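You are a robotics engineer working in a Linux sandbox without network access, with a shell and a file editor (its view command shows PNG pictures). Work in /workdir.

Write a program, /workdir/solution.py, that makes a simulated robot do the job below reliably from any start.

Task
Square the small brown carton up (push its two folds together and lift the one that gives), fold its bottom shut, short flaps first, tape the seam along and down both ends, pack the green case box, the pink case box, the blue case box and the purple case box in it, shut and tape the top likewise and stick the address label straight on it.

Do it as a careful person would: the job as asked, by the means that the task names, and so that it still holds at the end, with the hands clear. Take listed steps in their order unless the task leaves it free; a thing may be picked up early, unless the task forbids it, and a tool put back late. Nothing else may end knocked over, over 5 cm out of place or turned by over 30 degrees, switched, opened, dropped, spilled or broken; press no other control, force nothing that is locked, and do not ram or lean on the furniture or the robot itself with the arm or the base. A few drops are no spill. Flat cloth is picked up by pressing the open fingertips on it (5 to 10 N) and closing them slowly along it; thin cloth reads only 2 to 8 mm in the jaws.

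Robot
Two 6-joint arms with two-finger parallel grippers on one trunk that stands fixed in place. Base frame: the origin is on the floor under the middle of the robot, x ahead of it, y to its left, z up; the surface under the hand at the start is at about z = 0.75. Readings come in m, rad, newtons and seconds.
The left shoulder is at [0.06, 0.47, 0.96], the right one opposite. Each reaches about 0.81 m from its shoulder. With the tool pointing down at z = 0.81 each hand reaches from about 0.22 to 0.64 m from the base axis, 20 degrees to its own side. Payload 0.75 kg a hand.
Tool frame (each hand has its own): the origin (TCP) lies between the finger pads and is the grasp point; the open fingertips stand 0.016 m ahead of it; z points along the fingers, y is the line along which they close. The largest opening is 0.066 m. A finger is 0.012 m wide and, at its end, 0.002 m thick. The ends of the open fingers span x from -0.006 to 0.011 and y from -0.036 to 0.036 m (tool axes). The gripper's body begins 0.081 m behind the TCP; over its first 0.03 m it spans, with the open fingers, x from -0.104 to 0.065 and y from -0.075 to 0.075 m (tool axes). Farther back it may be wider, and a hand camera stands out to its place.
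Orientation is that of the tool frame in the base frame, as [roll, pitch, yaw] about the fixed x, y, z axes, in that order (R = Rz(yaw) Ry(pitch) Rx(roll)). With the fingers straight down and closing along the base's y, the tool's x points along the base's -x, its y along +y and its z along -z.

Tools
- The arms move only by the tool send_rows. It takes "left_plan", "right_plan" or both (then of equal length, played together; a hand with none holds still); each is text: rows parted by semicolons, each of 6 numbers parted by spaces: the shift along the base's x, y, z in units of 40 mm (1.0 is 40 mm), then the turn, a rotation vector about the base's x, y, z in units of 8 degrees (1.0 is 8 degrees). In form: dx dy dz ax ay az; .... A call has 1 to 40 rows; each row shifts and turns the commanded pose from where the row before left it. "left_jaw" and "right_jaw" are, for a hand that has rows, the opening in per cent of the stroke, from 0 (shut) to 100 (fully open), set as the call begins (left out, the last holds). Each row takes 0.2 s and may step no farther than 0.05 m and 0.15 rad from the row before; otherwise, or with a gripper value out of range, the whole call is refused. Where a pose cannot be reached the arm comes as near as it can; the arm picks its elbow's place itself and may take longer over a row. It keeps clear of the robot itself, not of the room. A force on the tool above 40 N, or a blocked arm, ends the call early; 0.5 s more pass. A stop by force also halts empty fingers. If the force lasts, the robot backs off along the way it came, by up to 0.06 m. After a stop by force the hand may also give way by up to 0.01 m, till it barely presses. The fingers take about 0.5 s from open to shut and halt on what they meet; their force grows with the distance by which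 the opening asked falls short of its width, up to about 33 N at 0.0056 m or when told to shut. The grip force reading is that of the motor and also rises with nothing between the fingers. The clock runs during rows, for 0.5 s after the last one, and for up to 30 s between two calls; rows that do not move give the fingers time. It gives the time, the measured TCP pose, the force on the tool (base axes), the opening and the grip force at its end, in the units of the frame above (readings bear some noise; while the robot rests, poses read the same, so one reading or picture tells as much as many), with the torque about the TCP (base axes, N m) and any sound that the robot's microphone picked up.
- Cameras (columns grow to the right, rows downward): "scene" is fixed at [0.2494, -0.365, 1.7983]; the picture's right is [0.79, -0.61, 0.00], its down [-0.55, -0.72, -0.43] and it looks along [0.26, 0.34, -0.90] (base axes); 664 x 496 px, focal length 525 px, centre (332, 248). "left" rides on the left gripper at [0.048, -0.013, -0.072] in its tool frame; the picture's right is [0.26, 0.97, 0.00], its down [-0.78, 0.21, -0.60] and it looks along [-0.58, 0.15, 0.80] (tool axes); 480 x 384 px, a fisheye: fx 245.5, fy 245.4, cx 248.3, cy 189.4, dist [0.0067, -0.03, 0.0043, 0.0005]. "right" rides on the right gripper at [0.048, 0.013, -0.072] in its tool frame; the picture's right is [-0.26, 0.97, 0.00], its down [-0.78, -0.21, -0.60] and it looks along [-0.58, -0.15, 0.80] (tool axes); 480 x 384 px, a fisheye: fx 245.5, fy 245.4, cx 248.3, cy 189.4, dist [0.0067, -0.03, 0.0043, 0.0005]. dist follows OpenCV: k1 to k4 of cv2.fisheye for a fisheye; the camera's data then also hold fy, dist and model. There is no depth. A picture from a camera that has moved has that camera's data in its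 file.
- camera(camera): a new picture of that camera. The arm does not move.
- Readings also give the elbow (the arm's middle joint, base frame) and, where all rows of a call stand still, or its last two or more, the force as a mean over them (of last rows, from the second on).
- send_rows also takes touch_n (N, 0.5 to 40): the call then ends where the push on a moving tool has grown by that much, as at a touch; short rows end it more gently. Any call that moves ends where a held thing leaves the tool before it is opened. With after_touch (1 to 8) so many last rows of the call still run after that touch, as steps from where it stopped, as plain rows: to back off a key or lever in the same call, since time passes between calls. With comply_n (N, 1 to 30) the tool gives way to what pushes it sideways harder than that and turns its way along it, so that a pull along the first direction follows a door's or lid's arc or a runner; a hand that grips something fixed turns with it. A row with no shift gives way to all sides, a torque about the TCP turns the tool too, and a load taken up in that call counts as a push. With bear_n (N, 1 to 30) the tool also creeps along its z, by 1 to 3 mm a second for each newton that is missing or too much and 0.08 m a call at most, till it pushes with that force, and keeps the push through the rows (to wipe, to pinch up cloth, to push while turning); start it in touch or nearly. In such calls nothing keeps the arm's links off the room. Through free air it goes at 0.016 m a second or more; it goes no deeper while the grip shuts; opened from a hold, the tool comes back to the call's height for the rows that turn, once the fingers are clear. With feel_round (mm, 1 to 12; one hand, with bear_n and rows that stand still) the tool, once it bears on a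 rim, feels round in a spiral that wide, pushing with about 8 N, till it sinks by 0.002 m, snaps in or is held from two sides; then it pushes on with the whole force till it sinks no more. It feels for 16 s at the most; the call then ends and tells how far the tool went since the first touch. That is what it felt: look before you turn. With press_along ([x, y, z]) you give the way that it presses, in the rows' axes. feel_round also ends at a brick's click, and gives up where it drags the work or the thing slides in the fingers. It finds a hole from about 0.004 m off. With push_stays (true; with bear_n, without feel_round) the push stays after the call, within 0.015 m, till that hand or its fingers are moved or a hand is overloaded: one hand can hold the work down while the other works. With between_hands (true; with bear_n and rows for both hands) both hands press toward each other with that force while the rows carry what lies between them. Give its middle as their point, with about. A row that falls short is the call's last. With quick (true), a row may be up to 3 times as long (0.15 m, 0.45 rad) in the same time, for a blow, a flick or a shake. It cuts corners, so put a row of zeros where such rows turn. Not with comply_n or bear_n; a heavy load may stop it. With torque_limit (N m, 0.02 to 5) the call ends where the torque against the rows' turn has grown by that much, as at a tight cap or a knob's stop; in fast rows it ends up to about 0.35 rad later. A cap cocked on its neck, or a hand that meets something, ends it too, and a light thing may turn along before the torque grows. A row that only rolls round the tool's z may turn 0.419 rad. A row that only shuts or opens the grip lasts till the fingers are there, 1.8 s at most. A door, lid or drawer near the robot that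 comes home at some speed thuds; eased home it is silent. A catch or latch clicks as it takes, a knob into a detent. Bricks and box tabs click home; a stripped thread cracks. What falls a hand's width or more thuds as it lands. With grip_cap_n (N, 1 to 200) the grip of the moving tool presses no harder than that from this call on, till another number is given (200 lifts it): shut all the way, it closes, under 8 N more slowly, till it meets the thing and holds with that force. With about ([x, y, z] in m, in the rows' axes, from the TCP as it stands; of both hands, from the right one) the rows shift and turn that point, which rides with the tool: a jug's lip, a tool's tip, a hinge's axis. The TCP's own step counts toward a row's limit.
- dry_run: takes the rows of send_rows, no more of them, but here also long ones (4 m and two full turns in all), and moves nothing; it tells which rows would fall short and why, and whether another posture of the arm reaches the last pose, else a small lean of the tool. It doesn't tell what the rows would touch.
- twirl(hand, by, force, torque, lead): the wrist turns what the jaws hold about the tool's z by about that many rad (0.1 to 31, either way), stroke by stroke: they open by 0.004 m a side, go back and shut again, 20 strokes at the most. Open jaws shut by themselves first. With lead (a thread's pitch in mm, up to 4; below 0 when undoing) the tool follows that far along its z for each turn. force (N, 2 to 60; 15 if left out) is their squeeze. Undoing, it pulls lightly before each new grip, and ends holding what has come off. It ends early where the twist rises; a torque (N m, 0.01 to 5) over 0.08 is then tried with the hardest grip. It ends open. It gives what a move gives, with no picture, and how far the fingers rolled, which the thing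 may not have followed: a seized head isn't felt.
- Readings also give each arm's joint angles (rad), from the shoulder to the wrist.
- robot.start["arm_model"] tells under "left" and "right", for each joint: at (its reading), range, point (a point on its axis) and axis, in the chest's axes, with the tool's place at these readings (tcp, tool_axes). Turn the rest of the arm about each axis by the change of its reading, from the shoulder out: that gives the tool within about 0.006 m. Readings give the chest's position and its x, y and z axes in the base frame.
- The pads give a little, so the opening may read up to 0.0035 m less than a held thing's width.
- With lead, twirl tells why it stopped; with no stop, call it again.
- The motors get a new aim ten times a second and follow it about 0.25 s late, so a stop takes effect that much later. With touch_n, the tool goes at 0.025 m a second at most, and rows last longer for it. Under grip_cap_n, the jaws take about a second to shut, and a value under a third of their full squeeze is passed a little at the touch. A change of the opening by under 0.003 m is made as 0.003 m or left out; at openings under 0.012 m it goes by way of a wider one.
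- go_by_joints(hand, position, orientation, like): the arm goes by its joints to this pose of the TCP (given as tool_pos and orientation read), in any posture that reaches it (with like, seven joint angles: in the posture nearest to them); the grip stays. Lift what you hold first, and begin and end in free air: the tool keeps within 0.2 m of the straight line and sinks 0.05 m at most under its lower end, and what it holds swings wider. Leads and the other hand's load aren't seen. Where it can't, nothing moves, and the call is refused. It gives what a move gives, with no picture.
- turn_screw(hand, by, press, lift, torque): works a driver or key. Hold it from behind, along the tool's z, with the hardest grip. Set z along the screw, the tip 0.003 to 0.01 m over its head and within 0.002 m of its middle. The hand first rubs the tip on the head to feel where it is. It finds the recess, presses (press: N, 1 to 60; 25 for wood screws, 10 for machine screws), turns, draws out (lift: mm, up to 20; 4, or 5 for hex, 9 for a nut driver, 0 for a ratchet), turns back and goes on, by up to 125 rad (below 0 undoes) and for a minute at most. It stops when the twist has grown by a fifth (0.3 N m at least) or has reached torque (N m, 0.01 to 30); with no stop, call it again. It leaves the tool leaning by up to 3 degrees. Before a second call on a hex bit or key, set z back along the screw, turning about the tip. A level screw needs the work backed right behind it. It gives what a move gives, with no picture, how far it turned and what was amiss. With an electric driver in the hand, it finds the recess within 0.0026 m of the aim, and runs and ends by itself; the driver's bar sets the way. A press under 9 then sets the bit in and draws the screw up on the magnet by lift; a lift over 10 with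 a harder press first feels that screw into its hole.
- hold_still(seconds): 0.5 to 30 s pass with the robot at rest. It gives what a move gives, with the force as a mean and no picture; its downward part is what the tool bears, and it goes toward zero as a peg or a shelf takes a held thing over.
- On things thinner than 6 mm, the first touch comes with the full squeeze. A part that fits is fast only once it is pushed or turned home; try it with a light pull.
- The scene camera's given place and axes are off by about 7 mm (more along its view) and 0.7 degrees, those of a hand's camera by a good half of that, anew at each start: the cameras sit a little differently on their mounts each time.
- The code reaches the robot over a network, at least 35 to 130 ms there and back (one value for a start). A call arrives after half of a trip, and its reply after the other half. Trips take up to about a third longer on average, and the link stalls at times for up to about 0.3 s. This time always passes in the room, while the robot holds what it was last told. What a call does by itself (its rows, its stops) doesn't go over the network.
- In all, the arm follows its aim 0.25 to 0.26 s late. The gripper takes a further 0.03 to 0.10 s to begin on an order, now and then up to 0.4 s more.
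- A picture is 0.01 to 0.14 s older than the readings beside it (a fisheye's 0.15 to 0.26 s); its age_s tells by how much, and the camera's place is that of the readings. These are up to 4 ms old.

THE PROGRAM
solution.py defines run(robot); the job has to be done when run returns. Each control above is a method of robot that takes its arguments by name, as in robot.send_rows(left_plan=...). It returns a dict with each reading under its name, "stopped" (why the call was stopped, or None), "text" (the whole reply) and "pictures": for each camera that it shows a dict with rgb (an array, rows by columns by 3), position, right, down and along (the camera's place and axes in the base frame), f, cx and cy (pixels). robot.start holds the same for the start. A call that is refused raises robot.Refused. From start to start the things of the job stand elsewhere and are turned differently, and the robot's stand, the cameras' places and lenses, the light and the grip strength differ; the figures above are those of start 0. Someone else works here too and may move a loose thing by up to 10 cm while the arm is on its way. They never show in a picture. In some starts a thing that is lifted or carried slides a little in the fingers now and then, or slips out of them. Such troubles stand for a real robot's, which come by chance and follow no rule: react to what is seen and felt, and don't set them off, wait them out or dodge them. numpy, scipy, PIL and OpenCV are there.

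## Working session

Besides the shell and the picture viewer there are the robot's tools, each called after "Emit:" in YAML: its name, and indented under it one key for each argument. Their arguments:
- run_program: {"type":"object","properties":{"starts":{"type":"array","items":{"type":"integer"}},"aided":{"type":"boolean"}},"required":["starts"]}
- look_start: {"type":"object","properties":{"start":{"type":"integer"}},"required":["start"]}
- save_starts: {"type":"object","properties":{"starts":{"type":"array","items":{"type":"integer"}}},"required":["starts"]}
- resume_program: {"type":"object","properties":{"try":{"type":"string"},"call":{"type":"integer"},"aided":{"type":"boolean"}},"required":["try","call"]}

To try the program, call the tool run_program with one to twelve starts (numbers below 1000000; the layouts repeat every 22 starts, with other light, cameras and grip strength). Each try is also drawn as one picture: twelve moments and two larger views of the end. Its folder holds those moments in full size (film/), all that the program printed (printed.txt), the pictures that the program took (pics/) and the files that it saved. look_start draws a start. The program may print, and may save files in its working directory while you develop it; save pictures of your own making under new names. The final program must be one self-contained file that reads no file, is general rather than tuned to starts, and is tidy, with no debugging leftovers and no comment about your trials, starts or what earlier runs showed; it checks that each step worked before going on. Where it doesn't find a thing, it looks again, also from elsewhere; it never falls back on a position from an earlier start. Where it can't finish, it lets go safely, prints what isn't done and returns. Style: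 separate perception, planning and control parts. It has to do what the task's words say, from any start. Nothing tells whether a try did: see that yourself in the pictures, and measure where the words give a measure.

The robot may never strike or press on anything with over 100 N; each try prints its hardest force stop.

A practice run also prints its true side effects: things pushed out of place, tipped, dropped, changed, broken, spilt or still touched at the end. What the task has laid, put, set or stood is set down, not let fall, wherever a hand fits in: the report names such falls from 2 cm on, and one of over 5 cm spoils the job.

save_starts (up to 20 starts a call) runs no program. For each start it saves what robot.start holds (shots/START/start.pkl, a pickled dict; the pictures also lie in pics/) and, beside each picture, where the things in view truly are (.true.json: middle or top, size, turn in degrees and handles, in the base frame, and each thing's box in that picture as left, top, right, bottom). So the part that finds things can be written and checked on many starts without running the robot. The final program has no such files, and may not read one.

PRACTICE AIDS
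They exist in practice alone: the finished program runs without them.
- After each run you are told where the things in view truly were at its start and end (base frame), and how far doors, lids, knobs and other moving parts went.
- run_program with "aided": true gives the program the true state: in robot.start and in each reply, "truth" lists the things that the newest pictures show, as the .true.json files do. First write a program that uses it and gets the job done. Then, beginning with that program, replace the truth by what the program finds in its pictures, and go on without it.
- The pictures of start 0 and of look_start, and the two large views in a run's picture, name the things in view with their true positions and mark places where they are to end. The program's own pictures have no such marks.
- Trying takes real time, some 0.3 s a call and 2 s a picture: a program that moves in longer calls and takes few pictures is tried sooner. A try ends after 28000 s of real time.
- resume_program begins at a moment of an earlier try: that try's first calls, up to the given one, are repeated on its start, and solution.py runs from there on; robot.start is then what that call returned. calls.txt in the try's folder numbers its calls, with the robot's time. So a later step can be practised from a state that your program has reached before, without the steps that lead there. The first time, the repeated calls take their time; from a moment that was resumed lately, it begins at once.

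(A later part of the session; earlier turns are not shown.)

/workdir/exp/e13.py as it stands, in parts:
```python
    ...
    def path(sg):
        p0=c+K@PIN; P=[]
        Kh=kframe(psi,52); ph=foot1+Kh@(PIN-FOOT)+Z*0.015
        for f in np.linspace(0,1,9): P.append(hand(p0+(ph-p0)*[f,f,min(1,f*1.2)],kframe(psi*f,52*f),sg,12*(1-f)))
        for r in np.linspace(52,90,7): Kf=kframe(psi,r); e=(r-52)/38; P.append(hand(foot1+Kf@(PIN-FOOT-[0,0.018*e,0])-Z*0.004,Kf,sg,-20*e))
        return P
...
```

View /workdir/view/a.png

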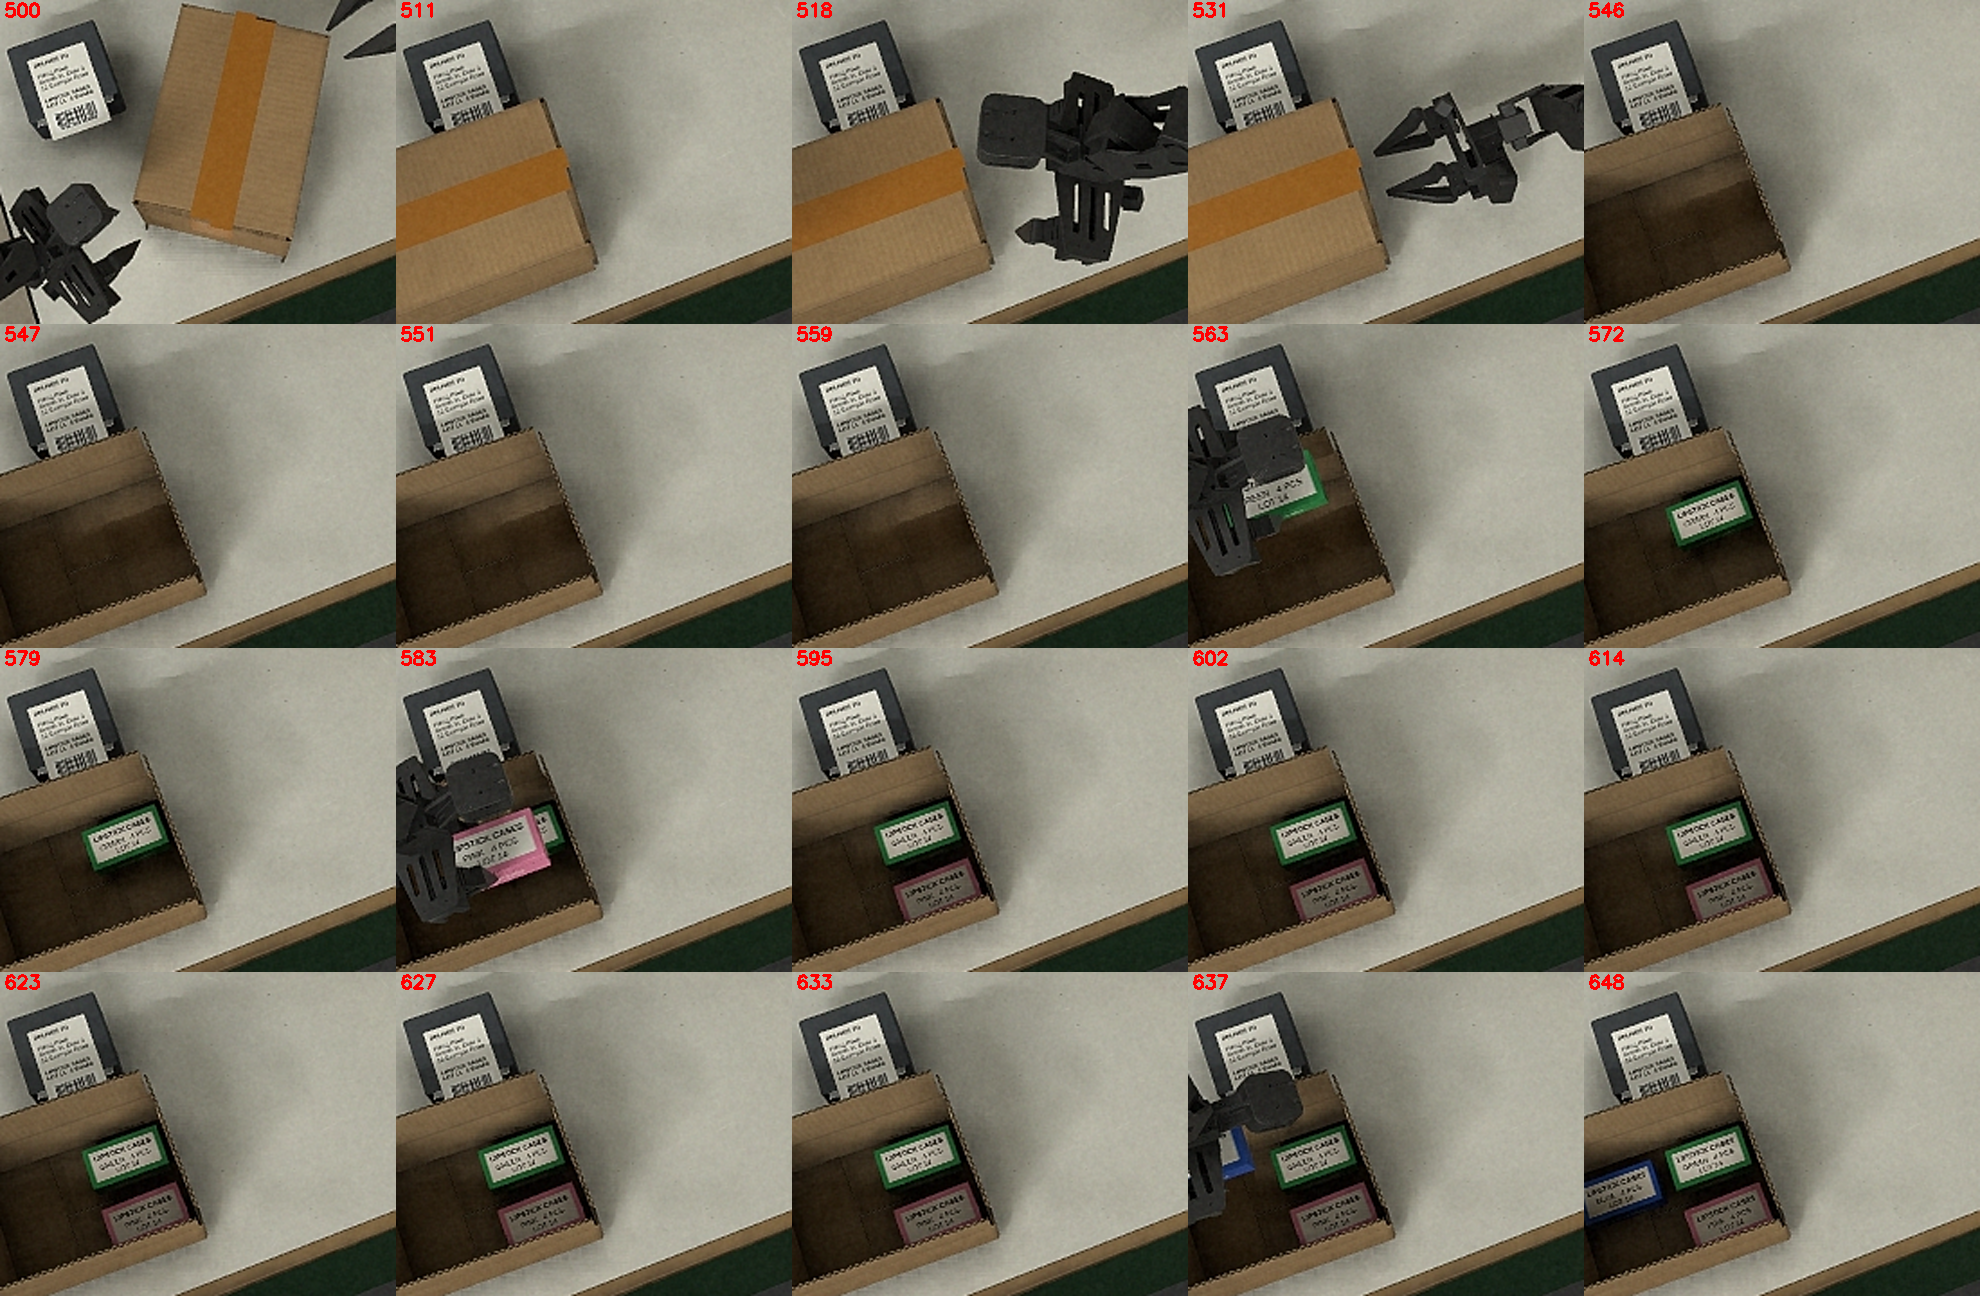

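```bash
cd /workdir && cat > /tmp/z.py <<'E'
import sys,glob,os,cv2,numpy as np
d='/workdir/runs/155_start151'
cam=[int(l.split()[0]) for l in open(d+'/calls.txt') if l.split()[0].isdigit() and 'camera' in l]
pics=sorted([f for f in glob.glob(d+'/pics/*.png') if not os.path.basename(f).startswith('000')],key=lambda f:int(os.path.basename(f).split('_')[0]))
cam=cam[-len(pics):]
want=list(map(int,sys.argv[1:])); ims=[]
for c,f in zip(cam,pics):
    if c in want and 'scene' in f:
        im=cv2.imread(f)[175:355,140:410]; im=cv2.resize(im,None,fx=2.4,fy=2.4,interpolation=cv2.INTER_CUBIC); cv2.putText(im,str(c),(4,16),0,.6,(0,0,255),2); ims.append(im)
ims+=[ims[0]*0]*(-len(ims)%3)
cv2.imwrite('/workdir/view/a.png',np.vstack([np.hstack(ims[i:i+3]) for i in range(0,len(ims),3)]))
E
python3 /tmp/z.py 669 680 691 722 749 777 1164 1180 1191; sed -n 669,692p runs/155_start151/calls.txt | tr '\n' ';'; grep -n "def slide" -A48 final/h_erecting.py
```

```text
669 1272.4 s camera;670 1277.0 s send_rows;671 1278.0 s send_rows;672 1278.0 s camera;673 1281.6 s send_rows;674 1282.6 s send_rows;675 1282.6 s camera;676 1286.6 s send_rows;677 1288.2 s send_rows;678 1289.6 s go_by_joints;679 1292.3 s send_rows;680 1292.4 s camera;681 1293.4 s send_rows;682 1294.2 s send_rows;683 1295.0 s send_rows;684 1296.5 s send_rows;685 1302.0 s send_rows;686 1303.8 s send_rows;687 1309.4 s send_rows;688 1312.2 s send_rows;689 1313.6 s go_by_joints;690 1316.8 s send_rows;691 1316.8 s camera;692 1320.8 s send_rows;178:    def slide(self, wish):
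179-        """Takes the standing carton between both hands and slides it to the station."""
180-        self.scout.examine(self.doubt)
181-        if not self.stands_at(wish):
182-            self._slide(self.station(self.carton, wish))
183-            self.scout.examine(self.doubt)
184-
185-    def _carry(self, goal, stages, holds, options, opening):
186-        """Both hands take the carton through the stages: each a share of the way to the goal, a lift, a gap between
187-        fingers and card, and a squeeze. `holds(hand, carton, gap, *option)` gives a hand's pose and way of pushing."""
188-        body, chosen = self.body, {}
189-
190-        def states(start):
191-            turned = np.r_[np.ones(5), np.zeros(9)] * (goal.numbers - start.numbers)
192-            return [Carton(start.numbers + turned * share).but(lift=lift) for share, lift, _, _ in stages]
193-
194-        def way(hand, cartons, *option):
195-            held = [holds(hand, carton, gap, *option) for carton, (_, _, gap, _) in zip(cartons, stages)]
196-            return [(*pose, push * force) for (pose, push), (*_, force) in zip(held, stages)]
197-
198-        cartons = states(self.carton)
199-        for hand in HANDS:
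200-            make = functools.partial(way, hand, cartons)
201-            fit = clear_options(hand, make, options(hand), [carton.shape for carton in cartons], opening, 0.002, 0.02)
202-            chosen[hand] = body.approach(hand, make, fit, opening, without=['carton', OTHER[hand]])
203-        self.confirm()
204-        body.settle(*HANDS)
205-        ways = {hand: way(hand, states(self.carton), *chosen[hand]) for hand in HANDS}
206-        body.move(0.03, **{hand: poses[1] for hand, poses in ways.items()}, rest=0.4)
207-        body.move(0.04, 18, **{hand: poses[2:-2] for hand, poses in ways.items()})
208-        body.move(0.02, **{hand: poses[-2:] for hand, poses in ways.items()})
209-        goal = goal.but(upper=90).turned_over() if goal.roll else goal
210-        self.world.expect('carton', goal.numbers, self.world.doubt('carton'))
211-        self.scout.park(*HANDS)
212-
213-    @staticmethod
214-    def _clasp(hand, carton, gap, roll, pitch):
215-        """Both open fingertips on an end wall. They grip card only if they stand nearly square on it."""
216-        out = carton.along * SIDE[hand]
217-        axes = rz(carton.yaw) @ ry(carton.roll) @ pointing(-Y * SIDE[hand], pitch * cos(carton.roll), roll)
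218-        to_open_end = 0.022 * (1 if carton.upper.sum() < carton.lower.sum() else -1)
219-        return with_tip(carton.at(SIDE[hand] * (HALF_LENGTH + CARD + gap), 0, to_open_end), axes), -out
220-
221-    @staticmethod
222-    def _corner(hand, carton, gap, bearing, follow, pitch, roll):
223-        """The half-open jaws astride an upright corner: the left far one or the right near one."""
224-        normals = SIDE[hand] * np.array([carton.along, -carton.near])
225-        corner = carton.at(0, 0, 0.025 * (carton.lower.min() > 45)) + np.array([END, HALF_WIDTH + CARD]) @ normals
226-        axes = pointing(rz(bearing + follow * carton.yaw) @ Y * -SIDE[hand], pitch, roll)
```

View /workdir/view/a.png

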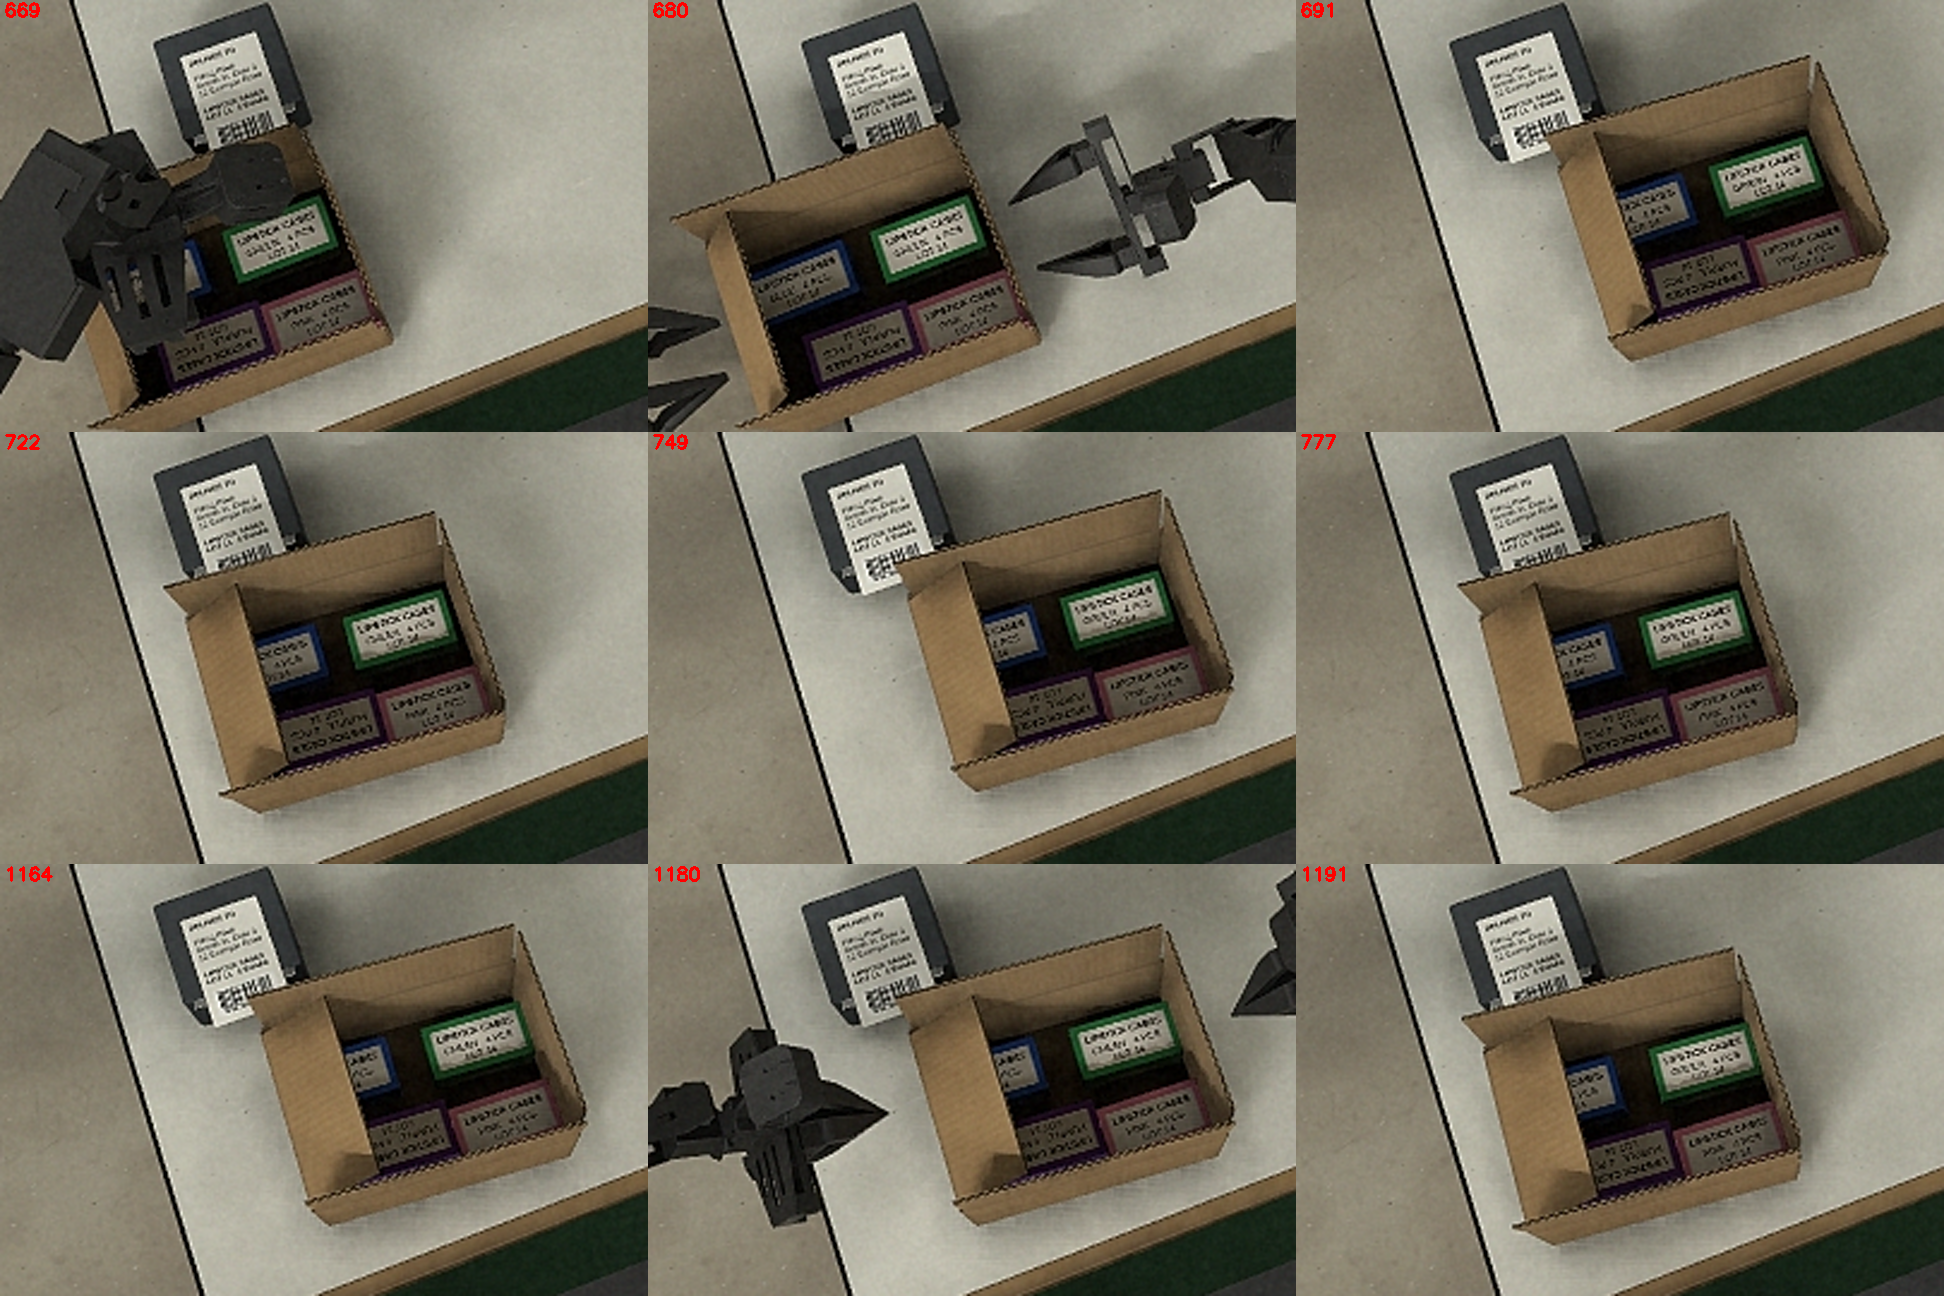

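```bash
cd /workdir && python3 /tmp/z.py 1191 1198 1207 1215 1224 1233 1242 1254 1263 1279 1289 1298
```

```text
(no output)
```

View /workdir/view/a.png

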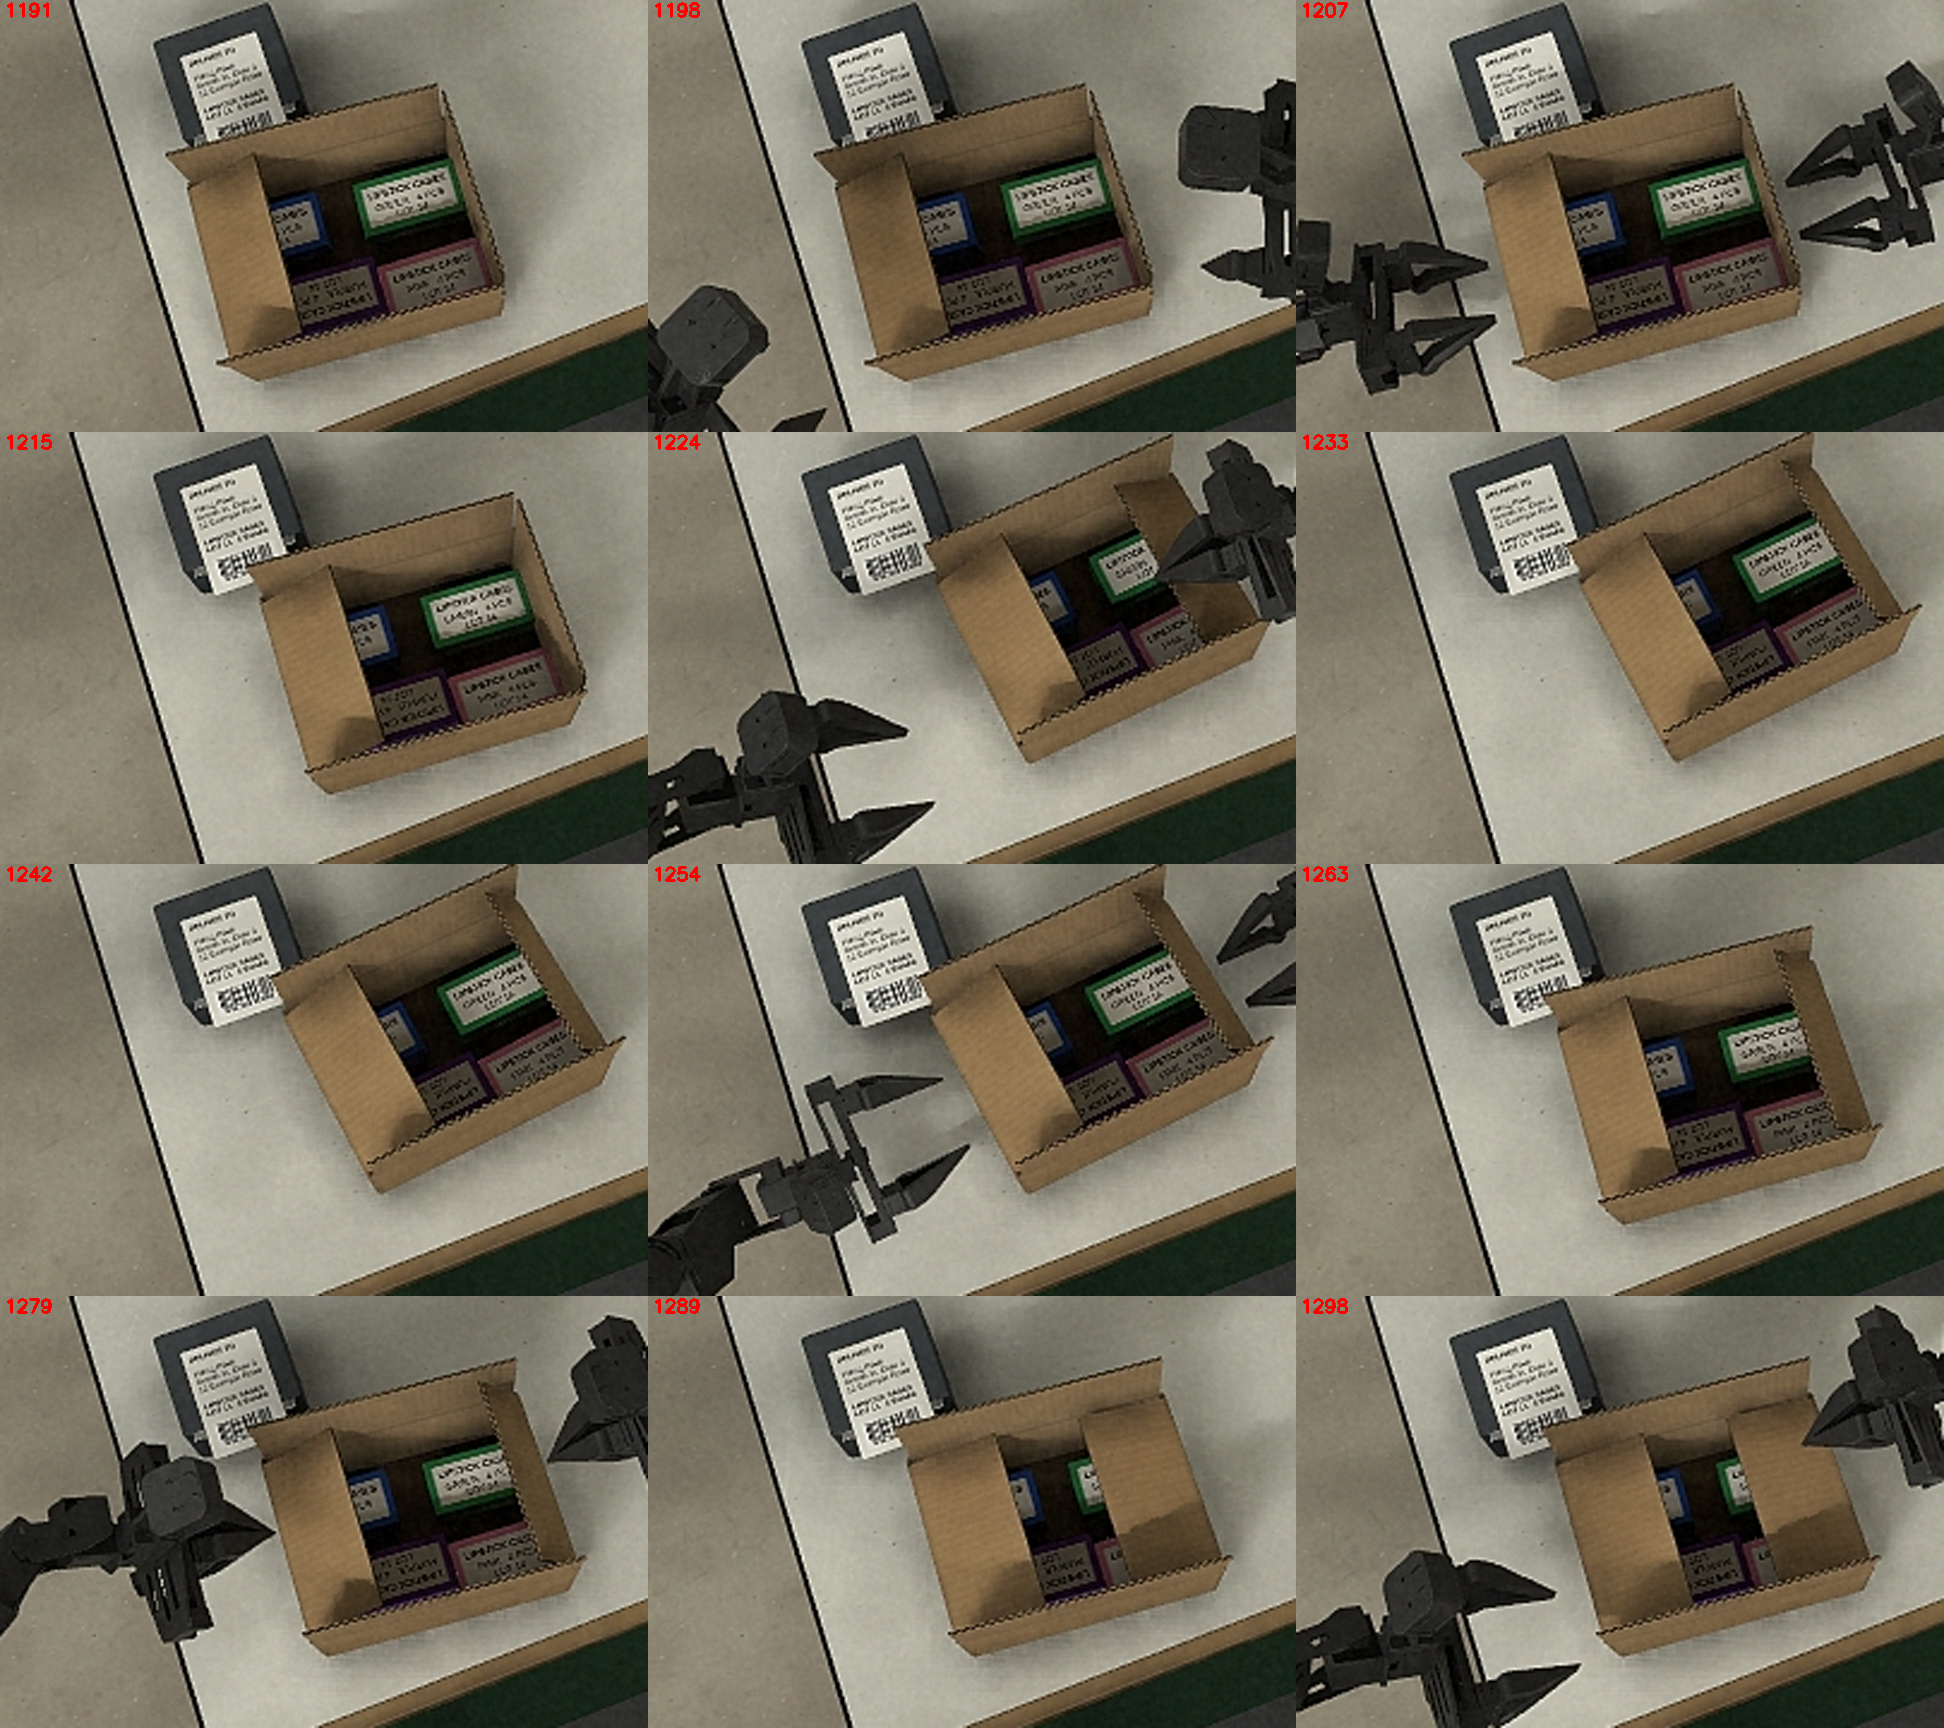

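```bash
cd /workdir && cat build.py; sed -n 1,400p final/e_control.py
```

```text
#!/usr/bin/env python3
"""build.py [final] | [from=RUNNO:step] [until=step] [trace=a,b] [truths=1] [looks=1] [extra=file]"""
import sys,glob,pickle,re
src=''.join(open(f).read() for f in sorted(glob.glob('/workdir/final/[a-y]_*.py')))
if sys.argv[1:]!=['final']:
    D=dict(a.split('=') for a in sys.argv[1:])
    for k in D:
        if D[k].isdigit(): D[k]=int(D[k])
    if 'trace' in D: D['trace']=D['trace'].split(',')
    if 'from' in D:
        no,step=D.pop('from').split(':'); d=glob.glob('/workdir/runs/%s*'%(no if '_' in no else no.zfill(3)))
        d=[x for x in d if x.endswith(no)] if '_' in no else d; assert len(d)==1,d
        D['resume']=d[0]+'/ck_%s.pkl'%step
        print('resume',d[0].split('/')[-1],re.search(r'== %s #(\d+)'%step,open((glob.glob(d[0]+'/log.txt')+[d[0]+'/printed.txt'])[0]).read()).group(1))
    src+='\nDEV=%r\n'%D+open('/workdir/tools/dev.py').read()
    if 'extra' in D: src+=open(D['extra']).read()
open('/workdir/solution.py','w').write(src)
# ======================================================================================
# Control: soft joints with sag and friction, and the cameras
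# ======================================================================================

ROW_TIME = 0.2
STIFFNESS = np.array([170, 200, 350, 70, 300, 20.0])
SAG = np.array([0, 3.9, 1.5, 15, 7, 0]) * 1e-3
PLAY = np.array([2.2, 10, 6.8, 2.2, 4, 2.2]) * 1e-3
PLAY_UNDER_LOAD = np.array([0, 1.25, 0, 0, 0, 0]) * 1e-3
MOST_TRIM = np.array([0.01] * 3 + [0.07] * 3)


class Halt(Trouble):
    """The robot ended a move early."""


class Arm:
    """One arm: its true joint angles as wanted and as read, and the pose that the robot aims at."""

    def __init__(self, hand, world):
        self.hand, self.world = hand, world
        self.reading = self.goal = self.aim = self.anchor = None
        self.push, self.side, self.trim = np.zeros(3), np.ones(6), np.zeros(6)
        self.opening = self.gap = WIDE
        self.load = None

    @property
    def joints(self):
        return self.reading + self.world.offsets(self.hand)

    @property
    def pose(self):
        return fk(self.hand, self.joints)

    @property
    def wanted(self):
        return fk(self.hand, self.goal)

    @property
    def lag(self):
        """How far the hand is off its wanted place."""
        return self.pose[0] - self.wanted[0]

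    def balls(self, opening=None):
        balls = hand_balls(self.hand, self.gap if opening is None else opening)
        return balls if self.load is None else np.vstack([balls, placed_balls(self.load.balls, self.load.pose)])

    def rest_here(self):
        """After a stop the robot aims at the pose that it reads."""
        self.goal = self.anchor = self.joints
        self.aim, self.push, self.trim = fk(self.hand, self.reading), np.zeros(3), np.zeros(6)

    def aim_for(self, q, push):
        """The pose to command so that the arm gets to q and pushes with that force there."""
        (at, axes), points, joint_axes = chain(self.hand, q)

        def torque(place, force):
            return (np.cross(joint_axes, place - points) * force).sum(1)

        elbow, wrist = points[2:4]
        weight = (torque(0.3 * points[1] + 0.7 * elbow, -7.8 * Z) * (np.arange(6) < 2)
                  + torque((elbow + wrist) / 2, -7.4 * Z) * (np.arange(6) < 3)
                  + torque(wrist + axes @ [-0.008, 0, 0.085], -7.4 * Z))
        if self.load is None:
            target = q + torque(at + axes[:, 2] * TIP, push) / STIFFNESS
        else:
            target = q + (torque(at + axes @ self.load.pose[0], push)
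                          + torque(at + axes @ self.load.middle, self.load.weight * Z)) / STIFFNESS
        moved = (target - self.anchor) * self.side
        self.side = np.where(moved < -0.0015, -self.side, self.side)
        self.anchor = np.where((moved > 0) | (moved < -0.0015), target, self.anchor)
        lead = self.side * (PLAY + PLAY_UNDER_LOAD * np.abs(weight)) - SAG * weight
        at, axes = fk(self.hand, target + lead - self.world.offsets(self.hand))
        return at + self.trim[:3], turn(self.trim[3:]) @ axes

    def leg(self, step, speed, spin):
        """For a step, given as joint angles or as (place, axes[, push]): its count of rows, and its points."""
        start, pose, pushed = self.goal, self.wanted, self.push
        straight = isinstance(step, tuple)
        end = step[:2] if straight else fk(self.hand, step)
        push = np.array(step[2], float) if straight and len(step) > 2 else np.zeros(3)
        far, angle = norm(end[0] - pose[0]), norm(rotvec(end[1] @ pose[1].T))
        if not straight:
            change = np.abs(step - start)
            far, angle = max(far, change[:3].max() * 0.4), max(angle, change.max())

        def point(share):
            q = nearest(self.hand, between(pose, end, share), self.goal) if straight else start + (step - start) * share
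            if q is None or np.abs(q - self.goal).max() > 1.0:
                raise Trouble(f'the {self.hand} arm cannot follow its way')
            self.goal, self.push = q, pushed + (push - pushed) * share
            return self.aim_for(q, self.push)

        time = max(far / speed, math.degrees(angle) / spin, norm(push - pushed) / 25)
        return max(1, math.ceil(time / ROW_TIME - 1e-6)), point


class Load:
    """A held thing: its pose in the tool's frame, its shape, the balls that wrap it, and its weight.
    `rest` are joint angles at which it can be held out of the way."""

    def __init__(self, name, pose, shape, balls, weight, rest=None):
        self.name, self.pose, self.shape, self.balls, self.weight, self.rest = name, pose, shape, balls, weight, rest

    @property
    def middle(self):
        return self.pose[0] + self.pose[1] @ self.balls[:, :3].mean(0)


class Body:
    """Both arms and the cameras."""

    def __init__(self, robot, world):
        self.robot, self.world = robot, world
        self.arms = {hand: Arm(hand, world) for hand in HANDS}
        self.heard, self.adrift = '', set(HANDS)
        self._read(robot.start)
        for arm in self.arms.values():
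            arm.rest_here()

    def _read(self, reply):
        for hand, arm in self.arms.items():
            arm.reading = np.delete(np.array(reply[f'{hand}_joint angles'], float), 2)
            arm.gap = reply[f'{hand}_finger_gap']
        self.heard += str(reply.get('heard') or '')

    def _send(self, aims, openings, options):
        """Sends each hand through its list of commanded poses. Card that merely brushes past both fingers
        makes the robot stop as for a lost load; the move then goes on from there."""
        arms, last = [self.arms[hand] for hand in aims], [self.arms[hand].aim for hand in aims]
        rows, short = [], set()
        for k, poses in enumerate(zip(*aims.values())):
            steps = np.array([np.r_[(p - q) / 0.04, rotvec(R @ S.T) / math.radians(8)]
                              for (p, R), (q, S) in zip(poses, last)])
            parts = math.ceil(max(np.linalg.norm(steps.reshape(-1, 3), axis=1).max() / 1.04, 1e-3))
            rows, last = rows + [(k, steps / parts)] * parts, poses
        for hand, opening in openings.items():
            self.arms[hand].opening = opening
            options = {**options, f'{hand}_jaw': min(100.0, 100 * opening / WIDE)}
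        for first in range(0, len(rows), 40):
            plans = {f'{hand}_plan': '; '.join(' '.join(f'{v:.5f}' for v in steps[i])
                                               for _, steps in rows[first:first + 40])
                     for i, hand in enumerate(aims)}
            reply = self.robot.send_rows(**plans, **options)
            self._read(reply)
            short.update(hand for hand in aims if f'{hand} hand out of reach' in reply['text'])
            if not reply['stopped']:
                continue
            self.adrift.update(aims)
            brushed = re.search(r'row (\d+) \((left|right) hand\): the held thing left', reply['stopped'])
            if not brushed or self.arms[brushed[2]].load is not None:
                for arm in arms:
                    arm.rest_here()
                raise Halt(reply['stopped'])
            for arm in arms:
                arm.aim = fk(arm.hand, arm.reading)
            k = rows[min(first + int(brushed[1]), len(rows)) - 1][0]
            return self._send({hand: poses[k:] for hand, poses in aims.items()}, openings, options)
        for arm, pose in zip(arms, last):
            arm.aim = arm.aim_for(arm.joints, arm.push) if arm.hand in short else pose
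        self.adrift |= short

    def move(self, speed=0.06, spin=30, jaws=None, rest=0, grip=None, **ways):
        """Takes the hands through their steps together. `jaws` are openings; `rest` is a time at the end."""
        ways = {hand: way if isinstance(way, list) else [way] for hand, way in ways.items()}
        arms = [self.arms[hand] for hand in HANDS if hand in ways or hand in (jaws or {})]
        before = [(arm.goal, arm.push, arm.side, arm.anchor) for arm in arms]
        aims = {arm.hand: [] for arm in arms}
        try:
            for k in range(max(map(len, ways.values()), default=0)):
                legs = {hand: self.arms[hand].leg(way[k], speed, spin) for hand, way in ways.items() if k < len(way)}
                count = max(rows for rows, _ in legs.values())
                for arm, share in itertools.product(arms, np.arange(1, count + 1) / count):
                    so_far = aims[arm.hand]
                    so_far.append(legs[arm.hand][1](share) if arm.hand in legs else (so_far or [arm.aim])[-1])
        except Trouble:
            for arm, state in zip(arms, before):
                arm.goal, arm.push, arm.side, arm.anchor = state
            raise
        for arm in arms:
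            aims[arm.hand] += (aims[arm.hand] or [arm.aim])[-1:] * max(round(rest / ROW_TIME), not ways)
        self._send(aims, jaws or {}, {} if grip is None else {'grip_cap_n': grip})

    def settle(self, *hands, within=0.0015, tries=3):
        """In free air: takes out what the hands are still off their wanted poses."""
        for _ in range(tries):
            aims = {}
            for arm in (self.arms[hand] for hand in hands):
                (at, axes), (want_at, want_axes) = arm.pose, arm.wanted
                if norm(tip_of(arm.pose) - tip_of(arm.wanted)) > within or norm(rotvec(axes @ want_axes.T)) > 0.015:
                    short = arm.goal - arm.joints
                    arm.side = np.where(np.abs(short) > 0.003, np.sign(short), arm.side)
                    missing = np.r_[want_at - at, rotvec(want_axes @ axes.T)]
                    arm.trim = np.clip(arm.trim + 0.8 * missing, -MOST_TRIM, MOST_TRIM)
                    aims[arm.hand] = [arm.aim_for(arm.goal, arm.push)]
            if not aims:
                return
            self._send(aims, {}, {})

    def room(self, hand, without=(), opening=None, bare=False):
        """The room as the hand finds it now, but for the named things or the other arm; `bare` leaves its load out."""
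        arm, other = self.arms[hand], self.arms[OTHER[hand]]
        shapes = [self.world.shape(name) for name in self.world.things if name not in without]
        other_arm = None if other.hand in without else arm_balls(other.hand, other.joints, other.balls())
        top = None if arm.load is None else arm.load.pose[1][:, 2]
        balls = hand_balls(hand, opening) if bare else arm.balls(opening)
        return Room(hand, balls, shapes, self.world.wall, other_arm, top)

    def _by_joints(self, hand, q):
        """Has the robot itself take the arm to q by its joints, after which its aim is known. Tells whether it did."""
        arm = self.arms[hand]
        place, axes = arm.aim_for(q, np.zeros(3))
        try:
            reply = self.robot.go_by_joints(hand=hand, position=place.tolist(), like=np.insert(q, 2, 0).tolist(),
                                            orientation=Rotation.from_matrix(axes).as_euler('xyz').tolist())
        except self.robot.Refused:
            return False
        self._read(reply)
        if reply['stopped']:
            arm.rest_here()
            raise Halt(reply['stopped'])
        arm.goal, arm.aim, arm.push = q, (place, axes), np.zeros(3)
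        self.adrift.discard(hand)
        return True

    def travel(self, hand, goal, opening=None):
        """Takes a hand through free air to those joint angles. Rows cannot lead the wrist through its straight
        position, so that part of the way is gone by the joints."""
        arm, jaws = self.arms[hand], None if opening is None else {hand: opening}
        speed, spin = (0.16, 36) if arm.load is None else (0.1, 25)
        for _ in range(3):
            room = self.room(hand, opening=max(arm.gap, opening or 0))
            way, arm.trim = [arm.goal, *free_way(room, arm.goal, goal)], np.zeros(6)
            if hand in self.adrift and room.clearance(arm.joints) > 0.03:
                self._by_joints(hand, arm.goal)
            steps = []
            for a, b in zip(way, way[1:]):
                if a[4] * b[4] < 0:
                    before, after = (a + (b - a) * np.clip((a[4] - side * np.sign(a[4])) / (a[4] - b[4]), 0, 1)
                                     for side in (0.3, -0.3))
                    self.move(speed, spin, jaws, **{hand: steps + [before]})
                    self._by_joints(hand, after)
                    steps = []
                steps.append(b)
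            self.move(speed, spin, jaws, **{hand: steps})
            off = arm.joints - goal
            if abs(goal[4]) < 0.3:
                off[[3, 5]] = off[3] + off[5]
            if np.abs(off).max() < 0.25:
                return
            arm.goal = arm.anchor = arm.joints
        raise Trouble(f'the {hand} arm did not get where it was sent')

    def approach(self, hand, make, options, opening=None, least=0.004, **room):
        """Chooses among the options and goes to the first pose of the best. Gives that option's arguments."""
        arguments, q, _ = choose(self.room(hand, opening=opening, **room), make, options, self.arms[hand].goal, least)
        self.travel(hand, q, opening)
        return arguments

    def listen(self):
        """The sounds since this was last asked."""
        heard, self.heard = self.heard, ''
        return heard

    def wait(self, seconds):
        self._read(self.robot.hold_still(seconds=seconds))

    def view(self, camera):
        picture = self.robot.camera(camera=camera)['pictures'][camera]
        return self.world.view(camera, picture, self.arms[camera].reading if camera in HANDS else None)
```

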